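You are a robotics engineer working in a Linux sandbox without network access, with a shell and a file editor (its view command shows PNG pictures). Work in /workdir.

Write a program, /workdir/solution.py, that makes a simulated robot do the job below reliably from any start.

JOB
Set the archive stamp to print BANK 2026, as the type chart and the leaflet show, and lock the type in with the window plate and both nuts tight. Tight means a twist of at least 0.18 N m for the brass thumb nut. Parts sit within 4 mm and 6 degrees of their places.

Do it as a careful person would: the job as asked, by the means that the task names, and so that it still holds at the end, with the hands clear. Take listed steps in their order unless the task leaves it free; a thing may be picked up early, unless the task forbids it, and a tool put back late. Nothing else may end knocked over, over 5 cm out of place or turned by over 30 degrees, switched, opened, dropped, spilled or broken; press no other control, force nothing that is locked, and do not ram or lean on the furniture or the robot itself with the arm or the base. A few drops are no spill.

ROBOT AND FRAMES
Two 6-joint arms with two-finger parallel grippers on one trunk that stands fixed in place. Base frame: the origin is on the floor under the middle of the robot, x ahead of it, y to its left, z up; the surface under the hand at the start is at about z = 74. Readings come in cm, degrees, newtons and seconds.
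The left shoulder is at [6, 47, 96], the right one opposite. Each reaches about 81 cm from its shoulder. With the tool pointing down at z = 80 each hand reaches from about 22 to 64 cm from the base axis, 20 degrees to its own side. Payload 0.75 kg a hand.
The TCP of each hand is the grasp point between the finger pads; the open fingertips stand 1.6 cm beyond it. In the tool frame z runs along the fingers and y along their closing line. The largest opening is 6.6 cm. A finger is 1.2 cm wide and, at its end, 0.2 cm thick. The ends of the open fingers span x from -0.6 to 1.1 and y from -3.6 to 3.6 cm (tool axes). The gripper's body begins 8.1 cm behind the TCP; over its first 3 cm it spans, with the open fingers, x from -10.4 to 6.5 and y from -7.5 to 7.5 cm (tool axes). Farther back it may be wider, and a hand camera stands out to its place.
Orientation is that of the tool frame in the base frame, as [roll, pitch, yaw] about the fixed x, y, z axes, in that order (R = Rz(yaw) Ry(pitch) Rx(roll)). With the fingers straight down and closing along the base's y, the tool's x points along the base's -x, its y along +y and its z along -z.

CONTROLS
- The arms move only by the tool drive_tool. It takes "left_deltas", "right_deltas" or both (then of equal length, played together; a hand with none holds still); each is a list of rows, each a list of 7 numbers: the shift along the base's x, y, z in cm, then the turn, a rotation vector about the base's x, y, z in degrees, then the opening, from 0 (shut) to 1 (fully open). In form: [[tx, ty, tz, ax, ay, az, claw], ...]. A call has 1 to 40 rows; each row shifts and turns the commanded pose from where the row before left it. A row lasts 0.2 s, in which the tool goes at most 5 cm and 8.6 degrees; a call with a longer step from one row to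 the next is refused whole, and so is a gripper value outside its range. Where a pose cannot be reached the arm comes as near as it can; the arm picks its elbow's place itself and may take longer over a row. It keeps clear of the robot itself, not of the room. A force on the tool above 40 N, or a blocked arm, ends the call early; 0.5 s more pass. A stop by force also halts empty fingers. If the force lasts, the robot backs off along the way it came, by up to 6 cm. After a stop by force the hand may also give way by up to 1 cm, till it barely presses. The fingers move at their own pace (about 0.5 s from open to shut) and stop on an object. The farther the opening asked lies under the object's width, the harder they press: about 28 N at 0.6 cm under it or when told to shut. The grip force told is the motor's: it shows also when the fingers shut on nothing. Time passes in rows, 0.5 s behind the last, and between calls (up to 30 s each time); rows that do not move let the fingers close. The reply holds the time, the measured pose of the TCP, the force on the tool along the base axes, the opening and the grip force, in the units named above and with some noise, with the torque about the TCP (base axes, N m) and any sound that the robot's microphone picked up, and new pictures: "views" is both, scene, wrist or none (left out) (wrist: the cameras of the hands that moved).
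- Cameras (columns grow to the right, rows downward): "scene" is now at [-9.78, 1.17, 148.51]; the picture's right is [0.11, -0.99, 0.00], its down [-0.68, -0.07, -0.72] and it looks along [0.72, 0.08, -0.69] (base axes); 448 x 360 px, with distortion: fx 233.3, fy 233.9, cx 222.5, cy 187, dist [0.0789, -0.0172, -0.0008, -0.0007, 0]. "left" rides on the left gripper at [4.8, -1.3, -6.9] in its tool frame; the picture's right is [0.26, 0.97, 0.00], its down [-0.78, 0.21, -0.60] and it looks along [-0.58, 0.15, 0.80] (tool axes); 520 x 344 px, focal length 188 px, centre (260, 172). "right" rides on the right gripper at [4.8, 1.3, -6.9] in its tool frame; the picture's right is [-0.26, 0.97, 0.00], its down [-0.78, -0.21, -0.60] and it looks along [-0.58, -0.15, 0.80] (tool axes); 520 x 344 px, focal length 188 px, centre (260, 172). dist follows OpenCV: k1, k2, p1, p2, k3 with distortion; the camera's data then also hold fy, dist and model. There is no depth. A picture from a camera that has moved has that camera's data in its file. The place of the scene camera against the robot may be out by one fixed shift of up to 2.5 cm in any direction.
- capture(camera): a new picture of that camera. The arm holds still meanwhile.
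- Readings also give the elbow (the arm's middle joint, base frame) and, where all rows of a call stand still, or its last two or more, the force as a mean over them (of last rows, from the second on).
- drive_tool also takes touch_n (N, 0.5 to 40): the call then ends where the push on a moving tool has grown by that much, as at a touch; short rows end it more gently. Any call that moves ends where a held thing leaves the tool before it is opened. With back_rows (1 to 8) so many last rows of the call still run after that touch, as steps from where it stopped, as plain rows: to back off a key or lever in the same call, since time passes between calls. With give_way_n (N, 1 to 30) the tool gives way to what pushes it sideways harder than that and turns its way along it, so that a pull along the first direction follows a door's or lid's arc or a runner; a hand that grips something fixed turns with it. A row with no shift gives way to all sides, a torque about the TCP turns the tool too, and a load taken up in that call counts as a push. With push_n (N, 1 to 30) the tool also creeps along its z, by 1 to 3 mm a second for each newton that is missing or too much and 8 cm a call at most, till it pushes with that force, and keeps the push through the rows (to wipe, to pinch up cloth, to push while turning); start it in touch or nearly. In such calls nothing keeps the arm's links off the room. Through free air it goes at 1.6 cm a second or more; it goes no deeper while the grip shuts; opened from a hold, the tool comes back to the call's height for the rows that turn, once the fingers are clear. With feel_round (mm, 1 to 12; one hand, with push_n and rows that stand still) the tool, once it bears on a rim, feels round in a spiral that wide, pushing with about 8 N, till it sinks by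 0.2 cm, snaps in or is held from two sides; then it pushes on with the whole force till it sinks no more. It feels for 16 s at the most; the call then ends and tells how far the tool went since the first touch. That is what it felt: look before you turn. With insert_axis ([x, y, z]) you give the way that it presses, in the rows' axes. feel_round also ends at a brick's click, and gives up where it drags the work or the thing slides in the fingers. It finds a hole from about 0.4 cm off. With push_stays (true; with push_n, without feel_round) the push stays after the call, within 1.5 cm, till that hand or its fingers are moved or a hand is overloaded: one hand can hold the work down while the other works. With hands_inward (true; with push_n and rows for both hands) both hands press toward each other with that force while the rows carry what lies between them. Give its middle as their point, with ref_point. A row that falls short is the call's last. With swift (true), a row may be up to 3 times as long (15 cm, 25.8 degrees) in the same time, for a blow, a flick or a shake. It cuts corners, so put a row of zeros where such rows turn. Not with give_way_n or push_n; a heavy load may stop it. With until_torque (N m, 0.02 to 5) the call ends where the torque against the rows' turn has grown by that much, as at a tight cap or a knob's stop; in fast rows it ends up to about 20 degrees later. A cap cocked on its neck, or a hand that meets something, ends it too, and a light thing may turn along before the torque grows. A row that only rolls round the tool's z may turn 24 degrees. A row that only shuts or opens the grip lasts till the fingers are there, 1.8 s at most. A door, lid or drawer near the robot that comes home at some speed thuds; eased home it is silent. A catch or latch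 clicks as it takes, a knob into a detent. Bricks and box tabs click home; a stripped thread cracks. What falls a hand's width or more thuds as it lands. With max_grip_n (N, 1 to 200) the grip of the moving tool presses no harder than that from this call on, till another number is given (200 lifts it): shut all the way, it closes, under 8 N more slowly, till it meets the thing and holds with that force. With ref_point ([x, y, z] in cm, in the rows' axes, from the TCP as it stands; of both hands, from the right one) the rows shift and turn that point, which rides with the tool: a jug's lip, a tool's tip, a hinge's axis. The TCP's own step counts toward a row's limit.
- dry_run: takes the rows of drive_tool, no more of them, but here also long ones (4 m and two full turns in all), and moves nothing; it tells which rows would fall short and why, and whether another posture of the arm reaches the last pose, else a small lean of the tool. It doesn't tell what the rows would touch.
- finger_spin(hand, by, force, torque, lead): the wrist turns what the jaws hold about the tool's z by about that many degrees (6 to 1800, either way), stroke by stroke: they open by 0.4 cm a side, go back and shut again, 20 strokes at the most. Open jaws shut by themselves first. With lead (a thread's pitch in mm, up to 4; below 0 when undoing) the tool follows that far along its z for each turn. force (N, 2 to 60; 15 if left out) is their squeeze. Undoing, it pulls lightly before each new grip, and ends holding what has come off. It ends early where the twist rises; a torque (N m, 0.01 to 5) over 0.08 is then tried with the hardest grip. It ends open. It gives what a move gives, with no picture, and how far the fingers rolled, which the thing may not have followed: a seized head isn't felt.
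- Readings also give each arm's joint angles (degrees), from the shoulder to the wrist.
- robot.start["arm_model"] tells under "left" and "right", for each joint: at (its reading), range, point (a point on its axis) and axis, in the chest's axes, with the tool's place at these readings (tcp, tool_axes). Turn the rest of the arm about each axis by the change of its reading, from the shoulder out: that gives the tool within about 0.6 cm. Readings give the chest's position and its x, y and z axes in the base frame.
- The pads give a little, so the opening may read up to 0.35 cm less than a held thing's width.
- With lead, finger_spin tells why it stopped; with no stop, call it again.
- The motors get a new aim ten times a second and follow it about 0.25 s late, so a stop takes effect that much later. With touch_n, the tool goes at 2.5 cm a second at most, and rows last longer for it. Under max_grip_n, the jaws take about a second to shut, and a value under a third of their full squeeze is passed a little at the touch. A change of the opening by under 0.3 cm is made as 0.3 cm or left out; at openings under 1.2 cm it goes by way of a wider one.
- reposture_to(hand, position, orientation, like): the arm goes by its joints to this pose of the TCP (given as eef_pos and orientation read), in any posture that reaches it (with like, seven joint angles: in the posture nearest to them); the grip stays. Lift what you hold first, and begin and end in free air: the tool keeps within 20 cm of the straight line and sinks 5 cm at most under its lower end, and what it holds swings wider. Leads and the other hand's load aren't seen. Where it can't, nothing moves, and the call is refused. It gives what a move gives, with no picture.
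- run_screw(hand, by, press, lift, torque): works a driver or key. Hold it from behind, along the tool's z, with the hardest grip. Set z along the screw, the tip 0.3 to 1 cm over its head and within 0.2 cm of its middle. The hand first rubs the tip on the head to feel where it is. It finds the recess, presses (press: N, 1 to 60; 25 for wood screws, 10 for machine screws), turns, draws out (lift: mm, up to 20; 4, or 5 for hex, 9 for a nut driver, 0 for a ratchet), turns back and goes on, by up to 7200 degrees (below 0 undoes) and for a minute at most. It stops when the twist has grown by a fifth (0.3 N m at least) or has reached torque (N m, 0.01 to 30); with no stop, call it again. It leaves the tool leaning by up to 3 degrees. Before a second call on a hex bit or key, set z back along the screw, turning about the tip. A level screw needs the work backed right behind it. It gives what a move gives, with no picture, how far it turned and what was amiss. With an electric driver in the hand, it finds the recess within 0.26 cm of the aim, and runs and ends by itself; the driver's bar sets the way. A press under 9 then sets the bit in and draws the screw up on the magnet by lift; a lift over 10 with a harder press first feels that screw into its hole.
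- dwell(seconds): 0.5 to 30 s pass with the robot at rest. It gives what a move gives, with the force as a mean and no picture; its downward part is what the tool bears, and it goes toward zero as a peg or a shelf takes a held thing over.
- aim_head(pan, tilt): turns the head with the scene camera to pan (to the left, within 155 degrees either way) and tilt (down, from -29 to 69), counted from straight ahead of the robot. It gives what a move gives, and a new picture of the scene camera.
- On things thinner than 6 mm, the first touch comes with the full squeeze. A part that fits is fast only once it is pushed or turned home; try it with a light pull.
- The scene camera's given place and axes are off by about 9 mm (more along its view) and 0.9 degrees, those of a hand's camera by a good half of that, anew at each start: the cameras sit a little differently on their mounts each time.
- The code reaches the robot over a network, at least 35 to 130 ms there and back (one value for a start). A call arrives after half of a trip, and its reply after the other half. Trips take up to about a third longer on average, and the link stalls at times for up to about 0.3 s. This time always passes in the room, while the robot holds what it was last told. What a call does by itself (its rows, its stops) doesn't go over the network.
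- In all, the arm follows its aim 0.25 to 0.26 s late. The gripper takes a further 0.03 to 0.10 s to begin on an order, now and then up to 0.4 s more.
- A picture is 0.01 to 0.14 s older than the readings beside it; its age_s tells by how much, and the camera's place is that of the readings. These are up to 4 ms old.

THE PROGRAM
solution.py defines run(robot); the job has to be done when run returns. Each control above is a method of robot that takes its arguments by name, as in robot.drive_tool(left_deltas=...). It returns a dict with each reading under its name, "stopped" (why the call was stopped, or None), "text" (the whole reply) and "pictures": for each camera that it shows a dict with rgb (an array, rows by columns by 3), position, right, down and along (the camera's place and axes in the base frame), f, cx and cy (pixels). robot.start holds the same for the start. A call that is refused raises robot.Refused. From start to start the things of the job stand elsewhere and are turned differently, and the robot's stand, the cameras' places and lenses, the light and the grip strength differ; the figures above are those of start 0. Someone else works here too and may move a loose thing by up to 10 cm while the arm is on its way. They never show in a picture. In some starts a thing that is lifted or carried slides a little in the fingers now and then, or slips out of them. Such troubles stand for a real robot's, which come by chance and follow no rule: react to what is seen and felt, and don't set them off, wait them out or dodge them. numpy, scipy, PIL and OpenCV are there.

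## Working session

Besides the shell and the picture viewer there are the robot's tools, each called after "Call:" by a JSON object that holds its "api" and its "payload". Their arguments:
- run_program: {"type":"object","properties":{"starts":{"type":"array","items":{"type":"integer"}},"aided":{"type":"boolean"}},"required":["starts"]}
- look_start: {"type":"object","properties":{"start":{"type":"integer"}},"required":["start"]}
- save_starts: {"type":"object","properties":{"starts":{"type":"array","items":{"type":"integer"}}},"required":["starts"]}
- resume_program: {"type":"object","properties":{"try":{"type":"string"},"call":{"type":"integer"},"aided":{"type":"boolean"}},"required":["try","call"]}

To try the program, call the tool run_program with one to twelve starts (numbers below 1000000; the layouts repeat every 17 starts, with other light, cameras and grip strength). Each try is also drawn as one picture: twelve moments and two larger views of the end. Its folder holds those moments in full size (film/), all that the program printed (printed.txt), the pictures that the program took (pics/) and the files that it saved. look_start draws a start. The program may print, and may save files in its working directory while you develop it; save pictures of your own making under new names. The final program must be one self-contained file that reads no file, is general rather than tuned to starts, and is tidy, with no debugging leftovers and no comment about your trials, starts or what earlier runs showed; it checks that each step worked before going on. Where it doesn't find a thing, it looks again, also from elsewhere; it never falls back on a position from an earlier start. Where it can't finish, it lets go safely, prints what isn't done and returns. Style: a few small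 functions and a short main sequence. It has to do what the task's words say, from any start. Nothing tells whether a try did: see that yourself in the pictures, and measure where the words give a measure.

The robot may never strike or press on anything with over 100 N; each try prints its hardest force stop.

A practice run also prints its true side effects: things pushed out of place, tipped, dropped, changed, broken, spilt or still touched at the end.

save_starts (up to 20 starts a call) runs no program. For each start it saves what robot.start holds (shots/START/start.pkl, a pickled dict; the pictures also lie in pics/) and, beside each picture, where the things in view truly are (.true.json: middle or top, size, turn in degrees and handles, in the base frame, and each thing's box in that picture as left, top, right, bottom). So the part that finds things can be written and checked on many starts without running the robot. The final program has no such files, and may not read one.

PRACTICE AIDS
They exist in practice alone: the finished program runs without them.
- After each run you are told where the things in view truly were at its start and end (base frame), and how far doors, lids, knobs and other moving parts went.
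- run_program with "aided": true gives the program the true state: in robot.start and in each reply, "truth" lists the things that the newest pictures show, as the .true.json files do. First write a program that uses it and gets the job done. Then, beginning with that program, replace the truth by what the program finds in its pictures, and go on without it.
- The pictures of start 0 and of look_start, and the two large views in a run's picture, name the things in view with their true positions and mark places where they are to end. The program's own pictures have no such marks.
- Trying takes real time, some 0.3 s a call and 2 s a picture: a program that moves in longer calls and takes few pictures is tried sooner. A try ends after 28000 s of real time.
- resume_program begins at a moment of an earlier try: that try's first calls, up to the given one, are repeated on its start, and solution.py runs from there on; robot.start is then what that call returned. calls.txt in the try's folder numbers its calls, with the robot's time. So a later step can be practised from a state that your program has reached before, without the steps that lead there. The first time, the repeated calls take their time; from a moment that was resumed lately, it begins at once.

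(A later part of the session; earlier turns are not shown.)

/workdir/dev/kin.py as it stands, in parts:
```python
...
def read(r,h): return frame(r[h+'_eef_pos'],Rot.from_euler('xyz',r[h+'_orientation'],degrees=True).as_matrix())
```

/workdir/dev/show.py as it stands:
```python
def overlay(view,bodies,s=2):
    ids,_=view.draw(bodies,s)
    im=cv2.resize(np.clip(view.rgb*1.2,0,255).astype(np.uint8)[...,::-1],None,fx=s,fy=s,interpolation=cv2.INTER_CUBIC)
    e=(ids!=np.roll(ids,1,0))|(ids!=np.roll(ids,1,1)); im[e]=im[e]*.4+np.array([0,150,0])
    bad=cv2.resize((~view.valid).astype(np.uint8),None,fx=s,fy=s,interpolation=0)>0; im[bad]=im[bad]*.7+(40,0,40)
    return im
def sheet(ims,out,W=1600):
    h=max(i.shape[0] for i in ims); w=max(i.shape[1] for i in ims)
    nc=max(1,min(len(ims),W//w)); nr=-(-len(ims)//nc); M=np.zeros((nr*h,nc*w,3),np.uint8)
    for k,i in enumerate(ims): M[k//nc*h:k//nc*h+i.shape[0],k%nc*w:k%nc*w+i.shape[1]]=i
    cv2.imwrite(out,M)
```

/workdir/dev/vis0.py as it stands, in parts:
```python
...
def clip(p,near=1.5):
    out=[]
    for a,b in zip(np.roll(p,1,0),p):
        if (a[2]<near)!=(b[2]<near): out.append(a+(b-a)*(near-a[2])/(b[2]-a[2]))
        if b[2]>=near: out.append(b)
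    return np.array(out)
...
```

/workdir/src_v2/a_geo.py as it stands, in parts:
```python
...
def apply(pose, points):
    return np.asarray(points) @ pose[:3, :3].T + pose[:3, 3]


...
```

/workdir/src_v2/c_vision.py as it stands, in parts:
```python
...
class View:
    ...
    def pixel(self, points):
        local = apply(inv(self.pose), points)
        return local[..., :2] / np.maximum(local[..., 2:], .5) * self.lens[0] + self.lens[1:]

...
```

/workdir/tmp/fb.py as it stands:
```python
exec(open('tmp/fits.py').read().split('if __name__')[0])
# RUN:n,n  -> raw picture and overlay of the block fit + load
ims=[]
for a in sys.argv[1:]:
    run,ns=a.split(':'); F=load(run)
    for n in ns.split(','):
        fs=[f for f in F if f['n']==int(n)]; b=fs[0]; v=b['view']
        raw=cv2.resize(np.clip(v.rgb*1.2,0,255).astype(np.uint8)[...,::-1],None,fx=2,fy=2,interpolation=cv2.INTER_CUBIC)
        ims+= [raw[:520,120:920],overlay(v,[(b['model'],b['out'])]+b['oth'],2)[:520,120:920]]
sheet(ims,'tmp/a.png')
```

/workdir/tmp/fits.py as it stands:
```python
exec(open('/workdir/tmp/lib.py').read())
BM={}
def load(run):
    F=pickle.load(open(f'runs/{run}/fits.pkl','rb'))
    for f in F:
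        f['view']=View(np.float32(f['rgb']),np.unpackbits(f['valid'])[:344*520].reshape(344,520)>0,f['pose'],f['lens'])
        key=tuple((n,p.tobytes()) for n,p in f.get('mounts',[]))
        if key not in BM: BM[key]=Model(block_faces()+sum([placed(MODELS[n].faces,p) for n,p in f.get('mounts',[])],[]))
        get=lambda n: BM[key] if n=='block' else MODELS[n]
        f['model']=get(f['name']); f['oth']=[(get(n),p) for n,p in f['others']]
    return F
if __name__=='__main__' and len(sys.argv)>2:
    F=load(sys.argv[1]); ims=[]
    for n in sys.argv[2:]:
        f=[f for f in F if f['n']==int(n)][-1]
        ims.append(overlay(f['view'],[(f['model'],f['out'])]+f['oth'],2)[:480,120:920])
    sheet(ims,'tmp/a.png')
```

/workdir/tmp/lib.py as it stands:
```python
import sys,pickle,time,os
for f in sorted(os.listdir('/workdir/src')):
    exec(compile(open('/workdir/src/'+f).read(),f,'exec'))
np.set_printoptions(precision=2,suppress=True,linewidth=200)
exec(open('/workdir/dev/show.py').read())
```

View /workdir/tmp/a.png

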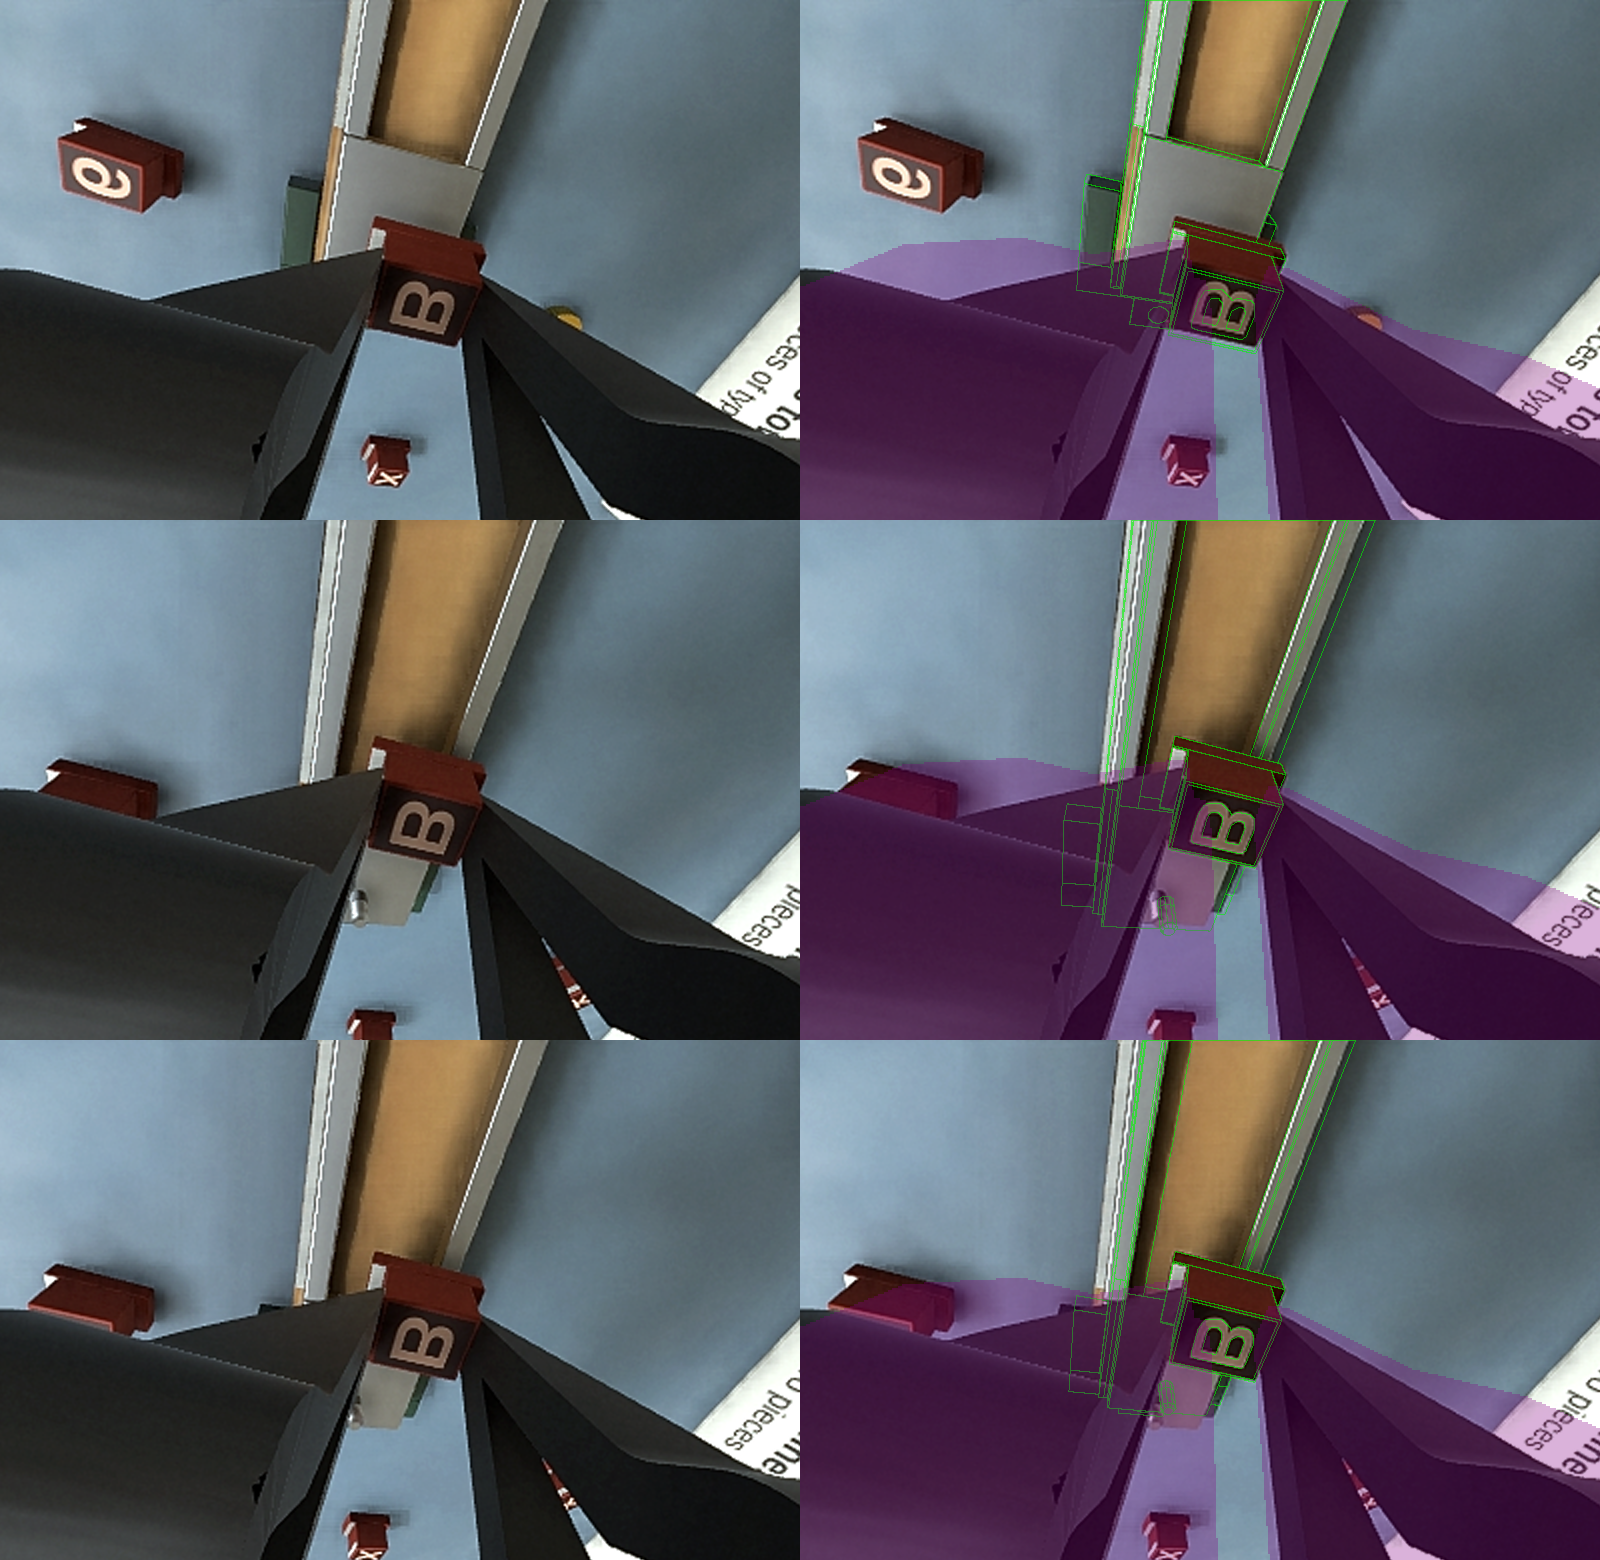

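```bash
cd /workdir && python tmp/fb.py 041_start4:224,226; awk '/CHECKPOINT 1/{f=1} f' runs/041_start4/dev.txt | grep -v recognise | cut -c1-95 | sed -n '22,62p'
```

```text
[87]    fit A 0.94 [0.01 0.03 0.11 1.31 0.49 -0.08]
[87]    error l [-1.08 -0.16 -0.63 -0.23 -2.56 0.09]
[88]   l to [31.50 2.18 80.40] off [0.06 0.10 -0.13 0.21 -0.07 0.18] w 3.81 sag [0.03 -1.24 -0.
[89]    fit A 0.93 [-0.01 0.09 -0.03 0.17 0.75 0.25]
[89]    error l [-1.16 -0.14 -0.59 -0.42 -3.31 0.09]
[90]   l to [31.49 2.27 76.90] off [-0.07 0.06 -0.01 0.35 0.08 -0.15] w 3.81 sag [0.01 -1.29 -0
[91]    grip 0 2.1
[92]   l to [31.45 2.31 80.35] off [-0.05 0.14 -0.43 0.18 0.10 0.31] w 2.1 sag [0.04 -1.32 -0.4
[93]   l to [43.98 2.00 83.67] off [-0.02 0.07 0.00 0.15 0.21 -0.08] w 2.1 sag [0.03 -1.43 -0.6
[94]    fit block 0.85 [-0.12 0.15 -0.23 -0.52 0.43 0.42]
[94]    error l [-1.18 -0.38 -0.44 0.09 -3.73 -0.35]
[94]    fit A 0.90 [-0.01 -0.07 -0.06 0.33 0.09 0.18]
[95]   l to [43.98 6.09 81.43] off [-0.03 -0.04 0.19 -0.25 -0.32 -0.14] w 2.1 sag [-0.01 -1.47 
[96]    fit block 0.71 [-0.05 -0.04 -0.20 -0.50 -0.00 0.54]
[96]    error l [-1.16 -0.40 -0.27 0.58 -3.73 -0.90]
[96]    fit A 0.89 [-0.01 0.02 0.04 -0.12 0.01 0.02]
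[97]   l to [44.00 5.96 81.19] off [-0.19 0.22 -0.44 0.69 0.49 0.23] w 2.1 sag [0.04 -1.11 -0.9
[98]   l to [44.00 5.96 79.84] off [-0.13 0.07 0.63 0.38 0.29 0.31] w 2.1 sag [0.04 -1.11 -0.92
[99]   l to [43.25 5.96 79.84] off [0.58 0.11 0.62 -0.25 -0.51 0.60] w 2.1 sag [0.04 -1.11 -0.9
[100]   l to [43.77 5.96 79.62] off [0.37 -0.16 1.24 -0.86 -1.31 -0.16] w 2.1 sag [0.04 -1.11 -
[101]   l to [44.12 5.16 79.77] off [0.40 0.15 1.10 -0.40 -0.72 0.54] w 2.1 sag [0.04 -1.11 -0.
[102]   l to [44.12 5.26 79.37] off [0.43 0.04 1.49 -0.46 -0.91 -0.06] w 2.1 sag [0.04 -1.11 -0
[102]   above 0.99
[102] Trouble: A does not go into the channel.
[103]   l to [44.55 5.30 84.86] off [-0.05 0.10 -0.48 0.27 0.29 0.51] w 2.1 sag [0.04 -1.11 -0.
[104]    grip 5.3 5.31
[105]   l to [44.00 2.06 83.69] off [0.05 -0.05 0.14 0.09 -0.01 0.10] w 2.1 sag [0.02 -1.26 -1.
[106]    fit block 0.84 [0.10 0.01 0.14 -0.03 -0.04 -0.74]
[106]    error l [-1.15 -0.42 -0.42 0.63 -3.69 -0.16]
[106]    fit A 0.90 [0.01 0.12 0.01 3.11 -0.05 0.12]
[107]   l to [43.99 6.10 81.38] off [-0.04 0.00 0.08 0.07 -0.06 -0.29] w 2.1 sag [0.03 -1.36 -0
[108]    fit block 0.69 [0.01 0.01 -0.02 0.15 -0.44 0.76]
[108]    error l [-1.15 -0.41 -0.39 0.46 -3.26 -0.92]
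[108]    fit A 0.89 [-0.00 0.01 0.03 -0.13 -0.04 0.12]
[109]   l to [44.00 5.98 81.16] off [0.24 -0.13 0.17 -0.51 -0.16 0.18] w 2.1 sag [0.07 -1.25 -0
[110]   l to [44.00 5.98 79.81] off [0.15 -0.08 0.55 -0.34 -0.47 0.52] w 2.1 sag [0.07 -1.25 -0
[111]   l to [43.25 5.98 79.81] off [0.38 -0.00 0.47 -0.41 -0.76 -0.06] w 2.1 sag [0.07 -1.25 -
[112]   l to [43.77 5.98 79.59] off [0.15 -0.07 0.47 -0.50 -0.71 -0.05] w 2.1 sag [0.07 -1.25 -
[113]   l to [44.11 5.18 79.74] off [-0.08 0.18 0.30 0.20 0.18 0.11] w 2.1 sag [0.07 -1.25 -0.8
[114]   l to [44.11 5.28 79.34] off [-0.06 0.03 0.68 0.10 0.08 0.01] w 2.1 sag [0.07 -1.25 -0.8
[114]   above 0.18
```

View /workdir/tmp/a.png

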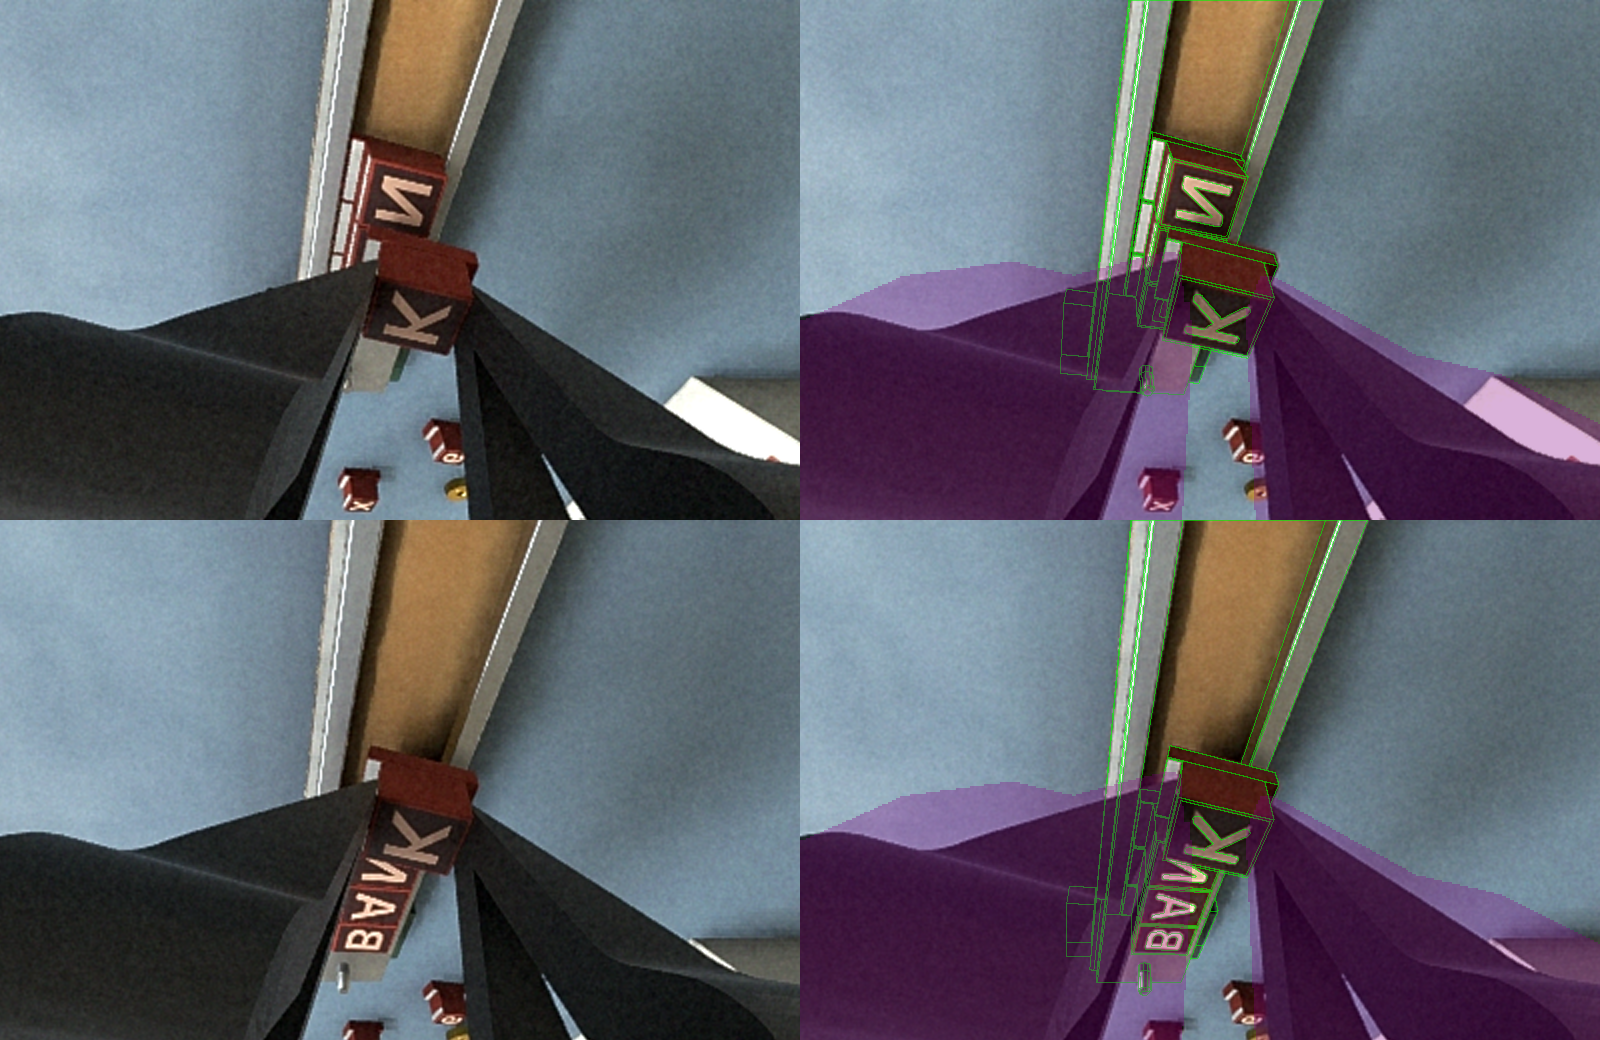

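```bash
cd /workdir && awk '/CHECKPOINT 4/{f=1} f' runs/041_start7/dev.txt | grep -v recognise | cut -c1-100 | head -24; echo; awk '/CHECKPOINT 4/{f=1} f' runs/041_start7/dev.txt | grep  "fit\|grip\|Trouble\|STOP" | cut -c1-100 | sed -n '8,36p'
```

```text
[163] CHECKPOINT 4
[164]   l to [37.90 30.69 84.25] off [0.04 0.01 0.16 -0.25 -0.45 0.25] w 3.81 sag [0.15 -1.50 -0.51 
[165]    fit spacer 0.83 [0.00 -0.03 0.17 0.07 -0.14 -0.05]
[165]    error l [0.54 0.26 -0.37 -1.12 1.86 0.29]
[166]   l to [38.61 30.64 80.25] off [0.06 -0.16 0.07 -0.21 -0.04 0.10] w 3.81 sag [0.12 -1.17 -0.71
[167]    fit spacer 0.80 [0.11 0.03 -0.02 0.20 -0.08 0.25]
[167]    error l [0.54 0.28 -0.35 -1.34 1.83 0.28]
[168]   l to [38.69 30.73 76.75] off [-0.00 0.02 0.07 0.02 -0.04 0.13] w 3.81 sag [0.16 -1.17 -0.61 
[169]    grip 0 2.11
[170]   l to [38.67 30.76 80.29] off [0.15 -0.04 0.28 -0.03 -0.36 -0.09] w 2.11 sag [0.16 -1.11 -0.6
[171] drive_tool STOPPED stopped in row 19 (left hand): the held thing left the tool; the commanded 
[172] Trouble: stopped in row 19 (left hand): the held thing left the tool; the commanded pose is no
[173]    grip 1.4 1.41
[174]    grip 5.3 5.31
[175]   l to [32.01 47.00 91.00] off [0.23 0.02 0.39 -0.16 -0.98 -0.37] w 1.41 sag [0.16 -0.95 -0.56
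[176]   r to [24.00 0.00 89.50] off [-0.30 -0.19 -1.10 -1.01 0.85 -0.40] w 5.31 sag [0.18 -0.47 -0.5
[178]   r to [33.00 0.00 89.50] off [-0.03 0.05 -0.31 -0.31 0.35 0.20] w 5.31 sag [0.13 -1.25 -0.96 
[180]   r to [41.05 -1.32 89.54] off [-0.08 -0.13 -0.07 -0.38 0.06 0.04] w 5.31 sag [0.13 -1.73 -0.5
[182]   r to [48.26 -2.99 89.32] off [-0.10 -0.09 -0.13 -0.19 0.31 0.19] w 5.31 sag [0.11 -1.68 -0.7
[184]   r to [55.23 -4.31 88.76] off [0.00 0.03 0.05 0.14 -0.01 -0.40] w 5.31 sag [0.14 -1.68 -0.87 
[186]   r to [57.85 -20.16 89.58] off [0.23 -0.02 -0.02 -0.11 -0.04 0.41] w 5.31 sag [0.10 -1.64 -0.
[188]   r to [51.00 -19.00 89.50] off [0.02 0.06 0.25 0.18 -0.65 -0.30] w 5.31 sag [0.19 -2.10 -0.08
[190]   r to [42.00 -19.00 89.50] off [0.13 -0.12 0.30 -0.01 -0.15 0.10] w 5.31 sag [0.10 -1.68 -0.4
[192]   r to [33.00 -19.00 89.50] off [-0.09 0.06 0.22 0.29 -0.05 -0.10] w 5.31 sag [0.24 -1.50 -0.2

[218]    fit spacer 0.79 [0.02 0.02 0.05 -0.07 -0.23 -0.06]
[220]    fit spacer 0.76 [0.04 0.05 0.01 -0.22 -0.40 0.36]
[222]    grip 0 0.9
[225]    fit spacer 0.52 [0.03 -0.02 0.05 0.02 1.67 0.00]
[228]    grip 2.7 2.69
[231]    fit spacer 0.64 [-0.15 0.08 -0.04 -0.21 -0.07 -0.26]
[233]    fit spacer 0.55 [0.03 0.12 -0.07 0.06 -0.17 -0.30]
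[235]    grip 0 2.91
[235] Trouble: the fingers missed spacer.
[236]    grip 4.3100000000000005 4.32
[238]    grip 6.6 6.59
[282]    fit spacer 0.65 [-0.14 0.09 0.01 -0.23 -0.08 0.07]
[284]    fit spacer 0.53 [0.03 0.10 0.01 0.27 -0.14 -0.06]
[287]    grip 0 2.91
[287] Trouble: the fingers missed spacer.
[288]    grip 4.3100000000000005 4.32
[290]    grip 6.6 6.59
[334]    fit spacer 0.68 [0.08 0.03 0.02 0.15 -0.03 -0.08]
[336]    fit spacer 0.68 [0.01 0.09 -0.08 -0.00 -0.05 -0.12]
[339]    grip 0 2.91
[339] Trouble: the fingers missed spacer.
[340]    grip 4.3100000000000005 4.32
[342]    grip 6.6 6.59
[386]    fit spacer 0.71 [0.06 0.04 0.06 0.07 -0.14 0.07]
[388]    fit spacer 0.67 [0.08 0.08 -0.07 -0.01 0.07 -0.05]
[391]    grip 0 2.91
[391] Trouble: the fingers missed spacer.
[392]    grip 6.6 6.59
[394]    grip 6.6 6.59
```

```bash
cd /workdir && awk '/CHECKPOINT 4/{f=1} f' runs/041_start8/dev.txt | grep -v recognise | cut -c1-100 | head -52 | tail -44; echo;  awk '/CHECKPOINT 4/{f=1} f' runs/041_start11/dev.txt | grep -v recognise | cut -c1-100 | head -75 | tail -68
```

```text
[162]    grip 0 2.09
[163]   l to [33.43 22.88 80.30] off [-0.06 -0.00 0.27 -0.42 -0.29 -0.11] w 2.09 sag [-0.20 -1.54 0.
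[164]   l to [44.30 6.65 83.61] off [-0.18 -0.03 -0.47 0.26 0.22 -0.10] w 2.09 sag [-0.20 -1.23 -0.0
[165]    fit block 0.76 [-0.29 0.29 -0.06 -0.30 0.82 0.14]
[165]    error l [0.02 -0.89 -0.59 1.37 -1.08 -0.79]
[165]    fit spacer 0.58 [-0.01 -0.04 -0.15 0.40 -0.00 0.01]
[166]   l to [44.28 10.71 81.46] off [-0.08 -0.03 0.00 -0.04 0.19 0.10] w 2.09 sag [-0.07 -1.55 -0.1
[167]    fit block 0.42 [0.09 -0.26 0.29 -0.14 -0.06 0.72]
[167] Trouble: the stamp block is not in sight.
[168]   l to [44.15 10.57 85.45] off [0.10 0.14 -0.01 -0.02 -0.10 0.10] w 2.09 sag [-0.05 -1.55 -0.1
[169]    grip 5.29 5.28
[170]   l to [44.28 6.71 83.76] off [0.05 -0.09 -0.10 -0.03 -0.11 0.31] w 2.09 sag [-0.12 -1.51 -0.2
[171]    fit block 0.75 [0.01 -0.03 0.04 -0.27 0.18 0.01]
[171]    error l [-0.02 -0.92 -0.64 1.65 -1.25 -0.80]
[171]    fit spacer 0.62 [-0.01 -0.09 -0.21 0.96 -0.02 0.00]
[172]   l to [44.26 10.86 81.65] off [-0.06 -0.03 0.11 0.28 0.22 -0.27] w 2.09 sag [-0.07 -1.70 -0.0
[173]    fit block 0.72 [0.36 -0.26 -0.27 -0.41 -0.47 0.41]
[173]    error l [-0.31 -0.73 -0.36 2.03 -0.76 -1.22]
[173]    fit spacer 0.69 [-0.01 -0.04 -0.17 1.23 -0.03 -0.00]
[174]   l to [44.24 10.88 81.61] off [-0.08 0.07 -0.11 0.40 -0.02 -0.26] w 2.09 sag [-0.01 -1.73 0.2
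[175]   l to [44.24 10.88 80.26] off [0.00 0.13 0.22 -0.10 0.05 -0.07] w 2.09 sag [-0.01 -1.73 0.21 
[176]   l to [43.50 10.84 80.26] off [0.52 0.32 0.28 -0.08 -0.65 0.19] w 2.09 sag [-0.01 -1.73 0.21 
[177]   l to [44.09 10.87 80.04] off [0.45 0.28 0.11 0.01 -0.90 -0.03] w 2.09 sag [-0.01 -1.73 0.21 
[178]   l to [44.48 10.09 80.19] off [0.09 0.14 -0.04 0.17 -0.31 0.52] w 2.09 sag [-0.01 -1.73 0.21 
[179]   l to [44.47 10.19 79.79] off [0.19 -0.07 0.33 -0.31 -0.61 -0.16] w 2.09 sag [-0.01 -1.73 0.2
[179]   above -0.16
[181]    grip 3.4899999999999998 3.48
[182]   l to [44.61 10.48 84.13] off [-0.03 0.13 -0.17 0.01 -0.21 0.22] w 3.48 sag [-0.01 -1.73 0.21
[183]    fit block 0.75 [0.02 -0.14 0.23 0.56 -0.01 -0.36]
[183]    error l [-0.35 -0.49 -0.60 1.48 -0.79 -0.86]
[183]    fit spacer 0.73 [-0.10 0.08 0.20 -0.68 0.62 0.21]
[183]    fit spacer 0.71 [-0.21 0.38 0.26 0.88 0.56 0.54]
[183]    fit spacer 0.45 [-0.09 0.22 0.10 -0.94 1.31 0.97]
[183]    fit spacer 0.75 [0.02 0.11 -0.09 -0.46 -3.53 -3.40]
[183]    fit spacer 0.60 [-0.22 0.18 0.11 -0.82 1.95 3.37]
[183]    fit spacer 0.46 [-0.30 0.13 -0.09 -1.17 -1.63 -2.02]
[183] SET spacer 0.75 [-0.30 0.09 0.26 -1.33 9.41 -3.33]
[184]   l to [44.24 10.47 80.57] off [0.10 0.02 -0.04 -0.04 -0.20 -0.05] w 3.48 sag [-0.03 -1.65 -0.
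[185]    grip 0 0.0
[185] Trouble: the fingers missed spacer.
[186]    grip 1.4 1.39
[187]   l to [44.22 10.51 84.27] off [-0.04 -0.01 -0.08 0.00 0.11 -0.20] w 1.39 sag [-0.05 -1.67 -0.
[188]    grip 6.6 6.58
[189]   l to [32.00 47.00 91.00] off [0.02 0.01 0.58 0.07 -1.30 0.02] w 1.39 sag [-0.04 -1.70 -0.11 

[205]   l to [40.40 30.22 76.75] off [0.10 -0.08 -0.04 -0.06 0.02 -0.17] w 3.78 sag [0.15 -0.97 -0.5
[206]    grip 0 2.08
[207]   l to [40.48 30.16 80.09] off [0.01 -0.10 0.25 -0.27 -0.70 0.22] w 2.08 sag [0.15 -1.07 -0.46
[208]   l to [45.21 7.11 83.40] off [0.08 0.01 -0.52 0.21 0.06 0.06] w 2.08 sag [0.23 -0.79 -0.65 -0
[209]    fit block 0.76 [-0.09 -0.05 0.19 -0.06 0.14 -0.15]
[209]    error l [0.40 0.49 -0.51 -1.76 2.03 0.61]
[209]    fit spacer 0.55 [0.01 0.34 0.15 5.14 -0.01 -0.03]
[210]   l to [45.23 10.98 80.96] off [-0.06 0.13 0.01 0.08 -0.06 -0.34] w 2.08 sag [0.20 -1.32 -0.51
[211]    fit block 0.78 [0.01 -0.02 -0.22 -0.56 0.19 0.10]
[211]    error l [0.36 0.44 -0.29 -1.20 1.84 0.52]
[211]    fit spacer 0.74 [0.16 0.19 0.41 -2.48 0.20 0.04]
[212]   l to [45.14 10.59 80.33] off [0.02 0.16 -0.01 -0.07 0.25 0.59] w 2.08 sag [0.16 -1.13 -0.84 
[213]   l to [45.14 10.59 78.98] off [0.07 -0.07 1.02 -0.29 -0.46 0.05] w 2.09 sag [0.16 -1.13 -0.84
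[214]   l to [44.39 10.58 78.98] off [0.74 -0.07 0.99 -0.59 -1.15 0.12] w 2.09 sag [0.16 -1.13 -0.84
[215]   l to [44.76 10.59 78.78] off [0.83 0.10 1.37 -0.66 -1.27 0.41] w 2.09 sag [0.16 -1.13 -0.84 
[216]   l to [45.12 9.79 78.93] off [0.62 0.69 1.24 0.04 -0.47 0.51] w 2.09 sag [0.16 -1.13 -0.84 -0
[217]   l to [45.12 9.89 78.53] off [0.67 0.51 1.53 -0.26 -0.67 0.44] w 2.09 sag [0.16 -1.13 -0.84 -
[217]   above 1.03
[217] Trouble: spacer does not go into the channel.
[218]   l to [45.78 10.40 84.06] off [-0.11 0.08 -0.31 0.29 0.40 -0.14] w 2.09 sag [0.16 -1.13 -0.84
[219]    grip 5.279999999999999 5.28
[220]   l to [32.82 0.74 77.53] off [-0.00 -0.06 0.06 0.01 0.11 0.21] w 2.09 sag [0.16 -1.27 -0.86 -
[221]    fit spacer 0.65 [-0.00 -0.01 -0.06 -0.33 -0.03 -0.08]
[222]   l to [32.82 0.73 75.58] off [0.03 -0.10 0.75 -0.33 -0.23 -0.06] w 2.08 sag [0.16 -1.34 -0.61
[224]    grip 3.88 3.88
[225]   l to [32.86 0.85 80.33] off [-0.10 0.01 -0.18 0.30 0.30 -0.12] w 3.88 sag [0.16 -1.34 -0.61 
[226]   l to [33.01 1.13 84.25] off [-0.02 -0.03 0.21 -0.11 -0.26 0.17] w 3.88 sag [0.18 -1.49 -0.49
[227]    fit spacer 0.85 [-0.00 -0.01 -0.04 -0.17 -0.10 0.05]
[227]    error l [0.38 0.41 -0.24 -1.02 1.94 0.52]
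[228]   l to [33.01 0.90 80.25] off [0.08 0.07 -0.13 0.14 0.02 -0.11] w 3.88 sag [0.26 -1.25 -0.59 -
[229]    fit spacer 0.79 [-0.05 0.03 -0.08 0.27 0.07 0.14]
[229]    error l [0.38 0.44 -0.16 -1.30 1.87 0.51]
[230]   l to [32.96 0.93 76.75] off [-0.07 0.17 0.04 -0.03 0.05 -0.25] w 3.88 sag [0.22 -1.32 -0.57 
[231]   l to [32.96 0.93 76.75] off [-0.01 0.05 -0.18 -0.02 0.16 0.05] w 3.88 sag [0.20 -1.13 -0.91 
[232]    grip 0 2.08
[233]   l to [32.99 0.91 80.05] off [-0.06 0.11 -0.23 0.41 0.10 0.19] w 2.08 sag [0.17 -1.19 -0.97 -
[234]   l to [45.23 7.16 83.36] off [0.12 -0.14 0.15 -0.31 0.03 0.23] w 2.08 sag [0.19 -1.30 -0.98 -
[235]    fit block 0.84 [-0.04 -0.01 0.24 -0.17 0.47 0.06]
[235]    error l [0.33 0.42 -0.41 -1.12 1.41 0.45]
[235]    fit spacer 0.81 [-0.02 -0.00 -0.10 1.59 -0.03 -0.01]
[236]   l to [45.23 11.23 81.16] off [-0.15 0.08 0.21 -0.08 -0.26 -0.13] w 2.08 sag [0.13 -1.40 -0.5
[237]   l to [45.23 11.23 81.16] off [-0.05 0.05 -0.19 0.12 -0.06 -0.05] w 2.08 sag [0.22 -0.91 -1.1
[238]    fit block 0.79 [0.05 0.03 -0.05 -0.12 -0.23 -0.17]
[238]    error l [0.31 0.38 -0.35 -1.01 1.63 0.63]
[238]    fit spacer 0.74 [0.05 0.02 0.09 -0.86 0.06 0.02]
[239]   l to [45.20 11.07 80.87] off [0.22 0.09 0.00 0.09 -0.08 -0.00] w 2.08 sag [0.24 -0.95 -1.26 
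[240]   l to [45.20 11.07 79.52] off [0.24 0.00 0.51 -0.11 -0.08 0.10] w 2.08 sag [0.24 -0.95 -1.26 
[241]   l to [44.45 11.06 79.52] off [0.37 0.03 0.34 -0.20 -0.48 0.33] w 2.08 sag [0.24 -0.95 -1.26 
[242]   l to [44.91 11.07 79.30] off [0.35 0.07 0.13 -0.15 -0.39 -0.07] w 2.08 sag [0.24 -0.95 -1.26
[243]   l to [45.27 10.27 79.45] off [0.11 0.39 -0.04 0.24 0.42 0.08] w 2.08 sag [0.24 -0.95 -1.26 -
[244]   l to [45.27 10.37 79.05] off [0.12 0.24 0.33 0.15 0.22 0.19] w 2.08 sag [0.24 -0.95 -1.26 -0
[244]   above -0.17
[246]    grip 3.48 3.48
[247]   l to [45.37 10.78 83.45] off [-0.01 0.06 -0.16 0.10 0.10 -0.11] w 3.48 sag [0.24 -0.95 -1.26
[248]    fit block 0.80 [0.18 0.23 -0.01 0.91 -0.56 -0.14]
[248]    error l [0.22 0.30 -0.35 -1.93 2.18 0.76]
[248]    fit spacer 0.79 [-0.06 0.07 0.20 -1.02 0.93 0.18]
[248]    fit spacer 0.80 [-0.11 0.03 0.30 0.18 0.92 -0.09]
[248]    fit spacer 0.45 [0.04 0.17 -0.00 -0.77 1.23 1.20]
[248]    fit spacer 0.76 [0.11 0.07 -0.13 -0.53 -2.93 -2.94]
[248]    fit spacer 0.74 [-0.06 0.15 0.07 -1.05 3.50 3.55]
[248]    fit spacer 0.45 [-0.23 0.13 -0.01 -1.87 -0.71 -1.19]
[248] SET spacer 0.80 [-0.07 0.05 0.18 -1.48 1.32 0.07]
[248] CHECKPOINT 5
[249]   l to [39.81 46.85 84.40] off [0.35 0.26 0.36 -0.22 -0.55 0.08] w 3.78 sag [0.22 -1.01 -1.29 
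[250]    fit 2 0.94 [0.01 0.03 0.05 0.12 0.55 0.52]
[250]    error l [0.14 0.37 -0.40 -2.29 1.75 0.75]
[251]   l to [40.01 46.60 80.40] off [0.02 0.05 -0.01 0.16 -0.05 -0.12] w 3.78 sag [-0.26 -0.81 -0.8
```

```bash
cd /workdir && cat > tmp/fz.py <<'EOF'
exec(open('tmp/fits.py').read().split('if __name__')[0])
# RUN:n,n -> zoom on the last fitted thing: raw and overlay
ims=[]
for a in sys.argv[1:]:
    run,ns=a.split(':'); F=load(run)
    for n in ns.split(','):
        fs=[f for f in F if f['n']==int(n) and f['name']!='block']; b=max(fs,key=lambda f:f['score']); v=b['view']
        c=v.pixel(apply(b['out'],(0,0,1))); u0,v0=np.clip(c-50,0,(420,244)).astype(int)
        raw=cv2.resize(np.clip(v.rgb*1.4,0,255).astype(np.uint8)[...,::-1],None,fx=4,fy=4,interpolation=cv2.INTER_CUBIC)
        s=np.s_[v0*4:v0*4+400,u0*4:u0*4+400]
        r=raw[s].copy(); cv2.putText(r,f'{run[4:]}:{n} {b["name"]} {b["score"]:.2f}',(4,16),0,.55,(0,255,255),1)
        ims+= [r,overlay(v,[(b['model'],b['out'])],4)[s]]
sheet(ims,'tmp/a.png')
EOF
python tmp/fz.py 041_start7:220,233 041_start8:173,183 041_start11:209,211,248,260; grep -n "SET 2" runs/041_start11/dev.txt
```

```text
436:[269] SET 2 0.92 [-0.07 -0.06 -0.06 0.11 1.72 0.21]
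531:[330] SET 2 0.93 [-0.02 -0.09 -0.11 -0.25 1.37 0.10]Traceback (most recent call last):
  File "/workdir/tmp/fz.py", line 7, in <module>
    fs=[f for f in F if f['n']==int(n) and f['name']!='block']; b=max(fs,key=lambda f:f['score']); v=b['view']
                                                                  ~~~^^^^^^^^^^^^^^^^^^^^^^^^^^^^
ValueError: max() iterable argument is empty
```

```bash
cd /workdir && python tmp/fz.py 041_start7:220,233 041_start8:173,183 041_start11:209,211,248,269; awk '/CHECKPOINT 9/{f=1} f' runs/041_start11/dev.txt | cut -c1-100 | head -45 | tail -34
```

```text
[376]   l to [45.87 12.76 83.67] off [-0.07 -0.04 0.01 0.32 0.28 -0.20] w 4.51 sag [0.09 -1.23 -0.95
[377]    fit block 0.93 [0.14 0.06 -0.21 -0.04 -0.10 0.15]
[377]    error l [0.12 0.38 -0.01 -1.69 1.65 0.60]
[377]    fit plate 0.81 [-0.00 0.05 0.06 -0.04 0.23 -0.35]
[378]   l to [45.85 12.71 81.32] off [0.01 -0.15 0.03 -0.21 -0.29 -0.06] w 4.51 sag [0.18 -1.46 -0.5
[379]   l to [45.85 12.71 81.32] off [-0.02 -0.02 -0.05 -0.11 -0.09 0.14] w 4.51 sag [0.24 -1.42 -0.
[380]    fit block 0.83 [0.02 -0.00 0.04 -0.06 -0.34 -0.08]
[380]    error l [0.15 0.38 -0.05 -1.63 1.99 0.68]
[380]    fit plate 0.80 [0.00 0.03 0.01 -0.05 -0.13 0.01]
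[381]   l to [45.85 12.68 80.21] off [0.12 -0.04 0.33 -0.19 -0.19 0.05] w 4.51 sag [0.25 -1.38 -0.66
[382]   l to [45.80 11.83 80.21] off [0.33 0.30 0.36 0.01 -0.38 0.15] w 4.51 sag [0.25 -1.38 -0.66 -
[382]   plate [0.30 -0.55 1.38 9.00 -1.50] [0.67 -0.25 1.76 -1.57 8.60 0.26]
[383]   l to [45.78 12.20 80.08] off [0.33 -0.06 0.49 -0.66 -0.58 0.35] w 4.51 sag [0.25 -1.38 -0.66
[384]   l to [45.18 12.20 80.08] off [0.47 0.03 0.48 -0.36 -0.77 0.34] w 4.51 sag [0.25 -1.38 -0.66 
[385]   l to [45.02 12.30 80.16] off [0.30 -0.03 0.67 -0.82 -0.59 0.15] w 4.51 sag [0.25 -1.38 -0.66
[385]   plate [-0.30 -0.05 1.28] [0.02 -0.10 1.98 -0.82 -0.59 0.15]
[386]   l to [45.22 12.40 80.26] off [0.12 -0.14 0.56 -0.42 -0.68 0.13] w 4.51 sag [0.25 -1.38 -0.66
[387]   l to [45.27 12.40 79.88] off [0.15 -0.17 0.96 -0.82 -0.58 0.25] w 4.51 sag [0.25 -1.38 -0.66
[387]   plate [-0.05 0.05 1.00] [0.12 -0.14 1.99 -0.82 -0.58 0.25]
[389] drive_tool STOPPED stopped in row 16 (left hand): the held thing left the tool; the commanded 
[390] Trouble: stopped in row 16 (left hand): the held thing left the tool; the commanded pose is no
[391]   l to [45.35 12.47 83.30] off [0.07 -0.03 -0.23 0.21 0.01 0.19] w 2.55 sag [0.25 -1.38 -0.66 
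[392]    grip 5.279999999999999 5.28
[393]   l to [45.85 12.68 83.61] off [0.22 0.04 0.02 -0.40 -0.09 -0.05] w 2.54 sag [0.26 -1.58 -0.51
[394]    fit block 0.77 [0.03 0.18 0.13 0.06 -0.37 0.35]
[394]    error l [0.19 0.21 -0.19 -1.69 2.37 0.34]
[394]    fit plate 0.14 [-0.12 -0.08 0.35 2.54 -0.21 -0.19]
[394] Trouble: plate is not in the fingers as it should be.
[395]    grip 6.6 6.58
[396]   l to [45.85 12.68 83.61] off [0.08 0.20 0.02 -0.14 -0.10 0.10] w 2.54 sag [0.04 -1.63 -0.37 
[397]    fit block 0.77 [-0.01 -0.04 -0.01 -0.11 -0.13 0.01]
[397]    error l [0.23 0.23 -0.18 -1.58 2.50 0.33]
[397]    fit plate 0.41 [-0.16 -0.29 0.23 1.68 -0.08 -0.20]
[397] Trouble: plate is not in the fingers as it should be.
```

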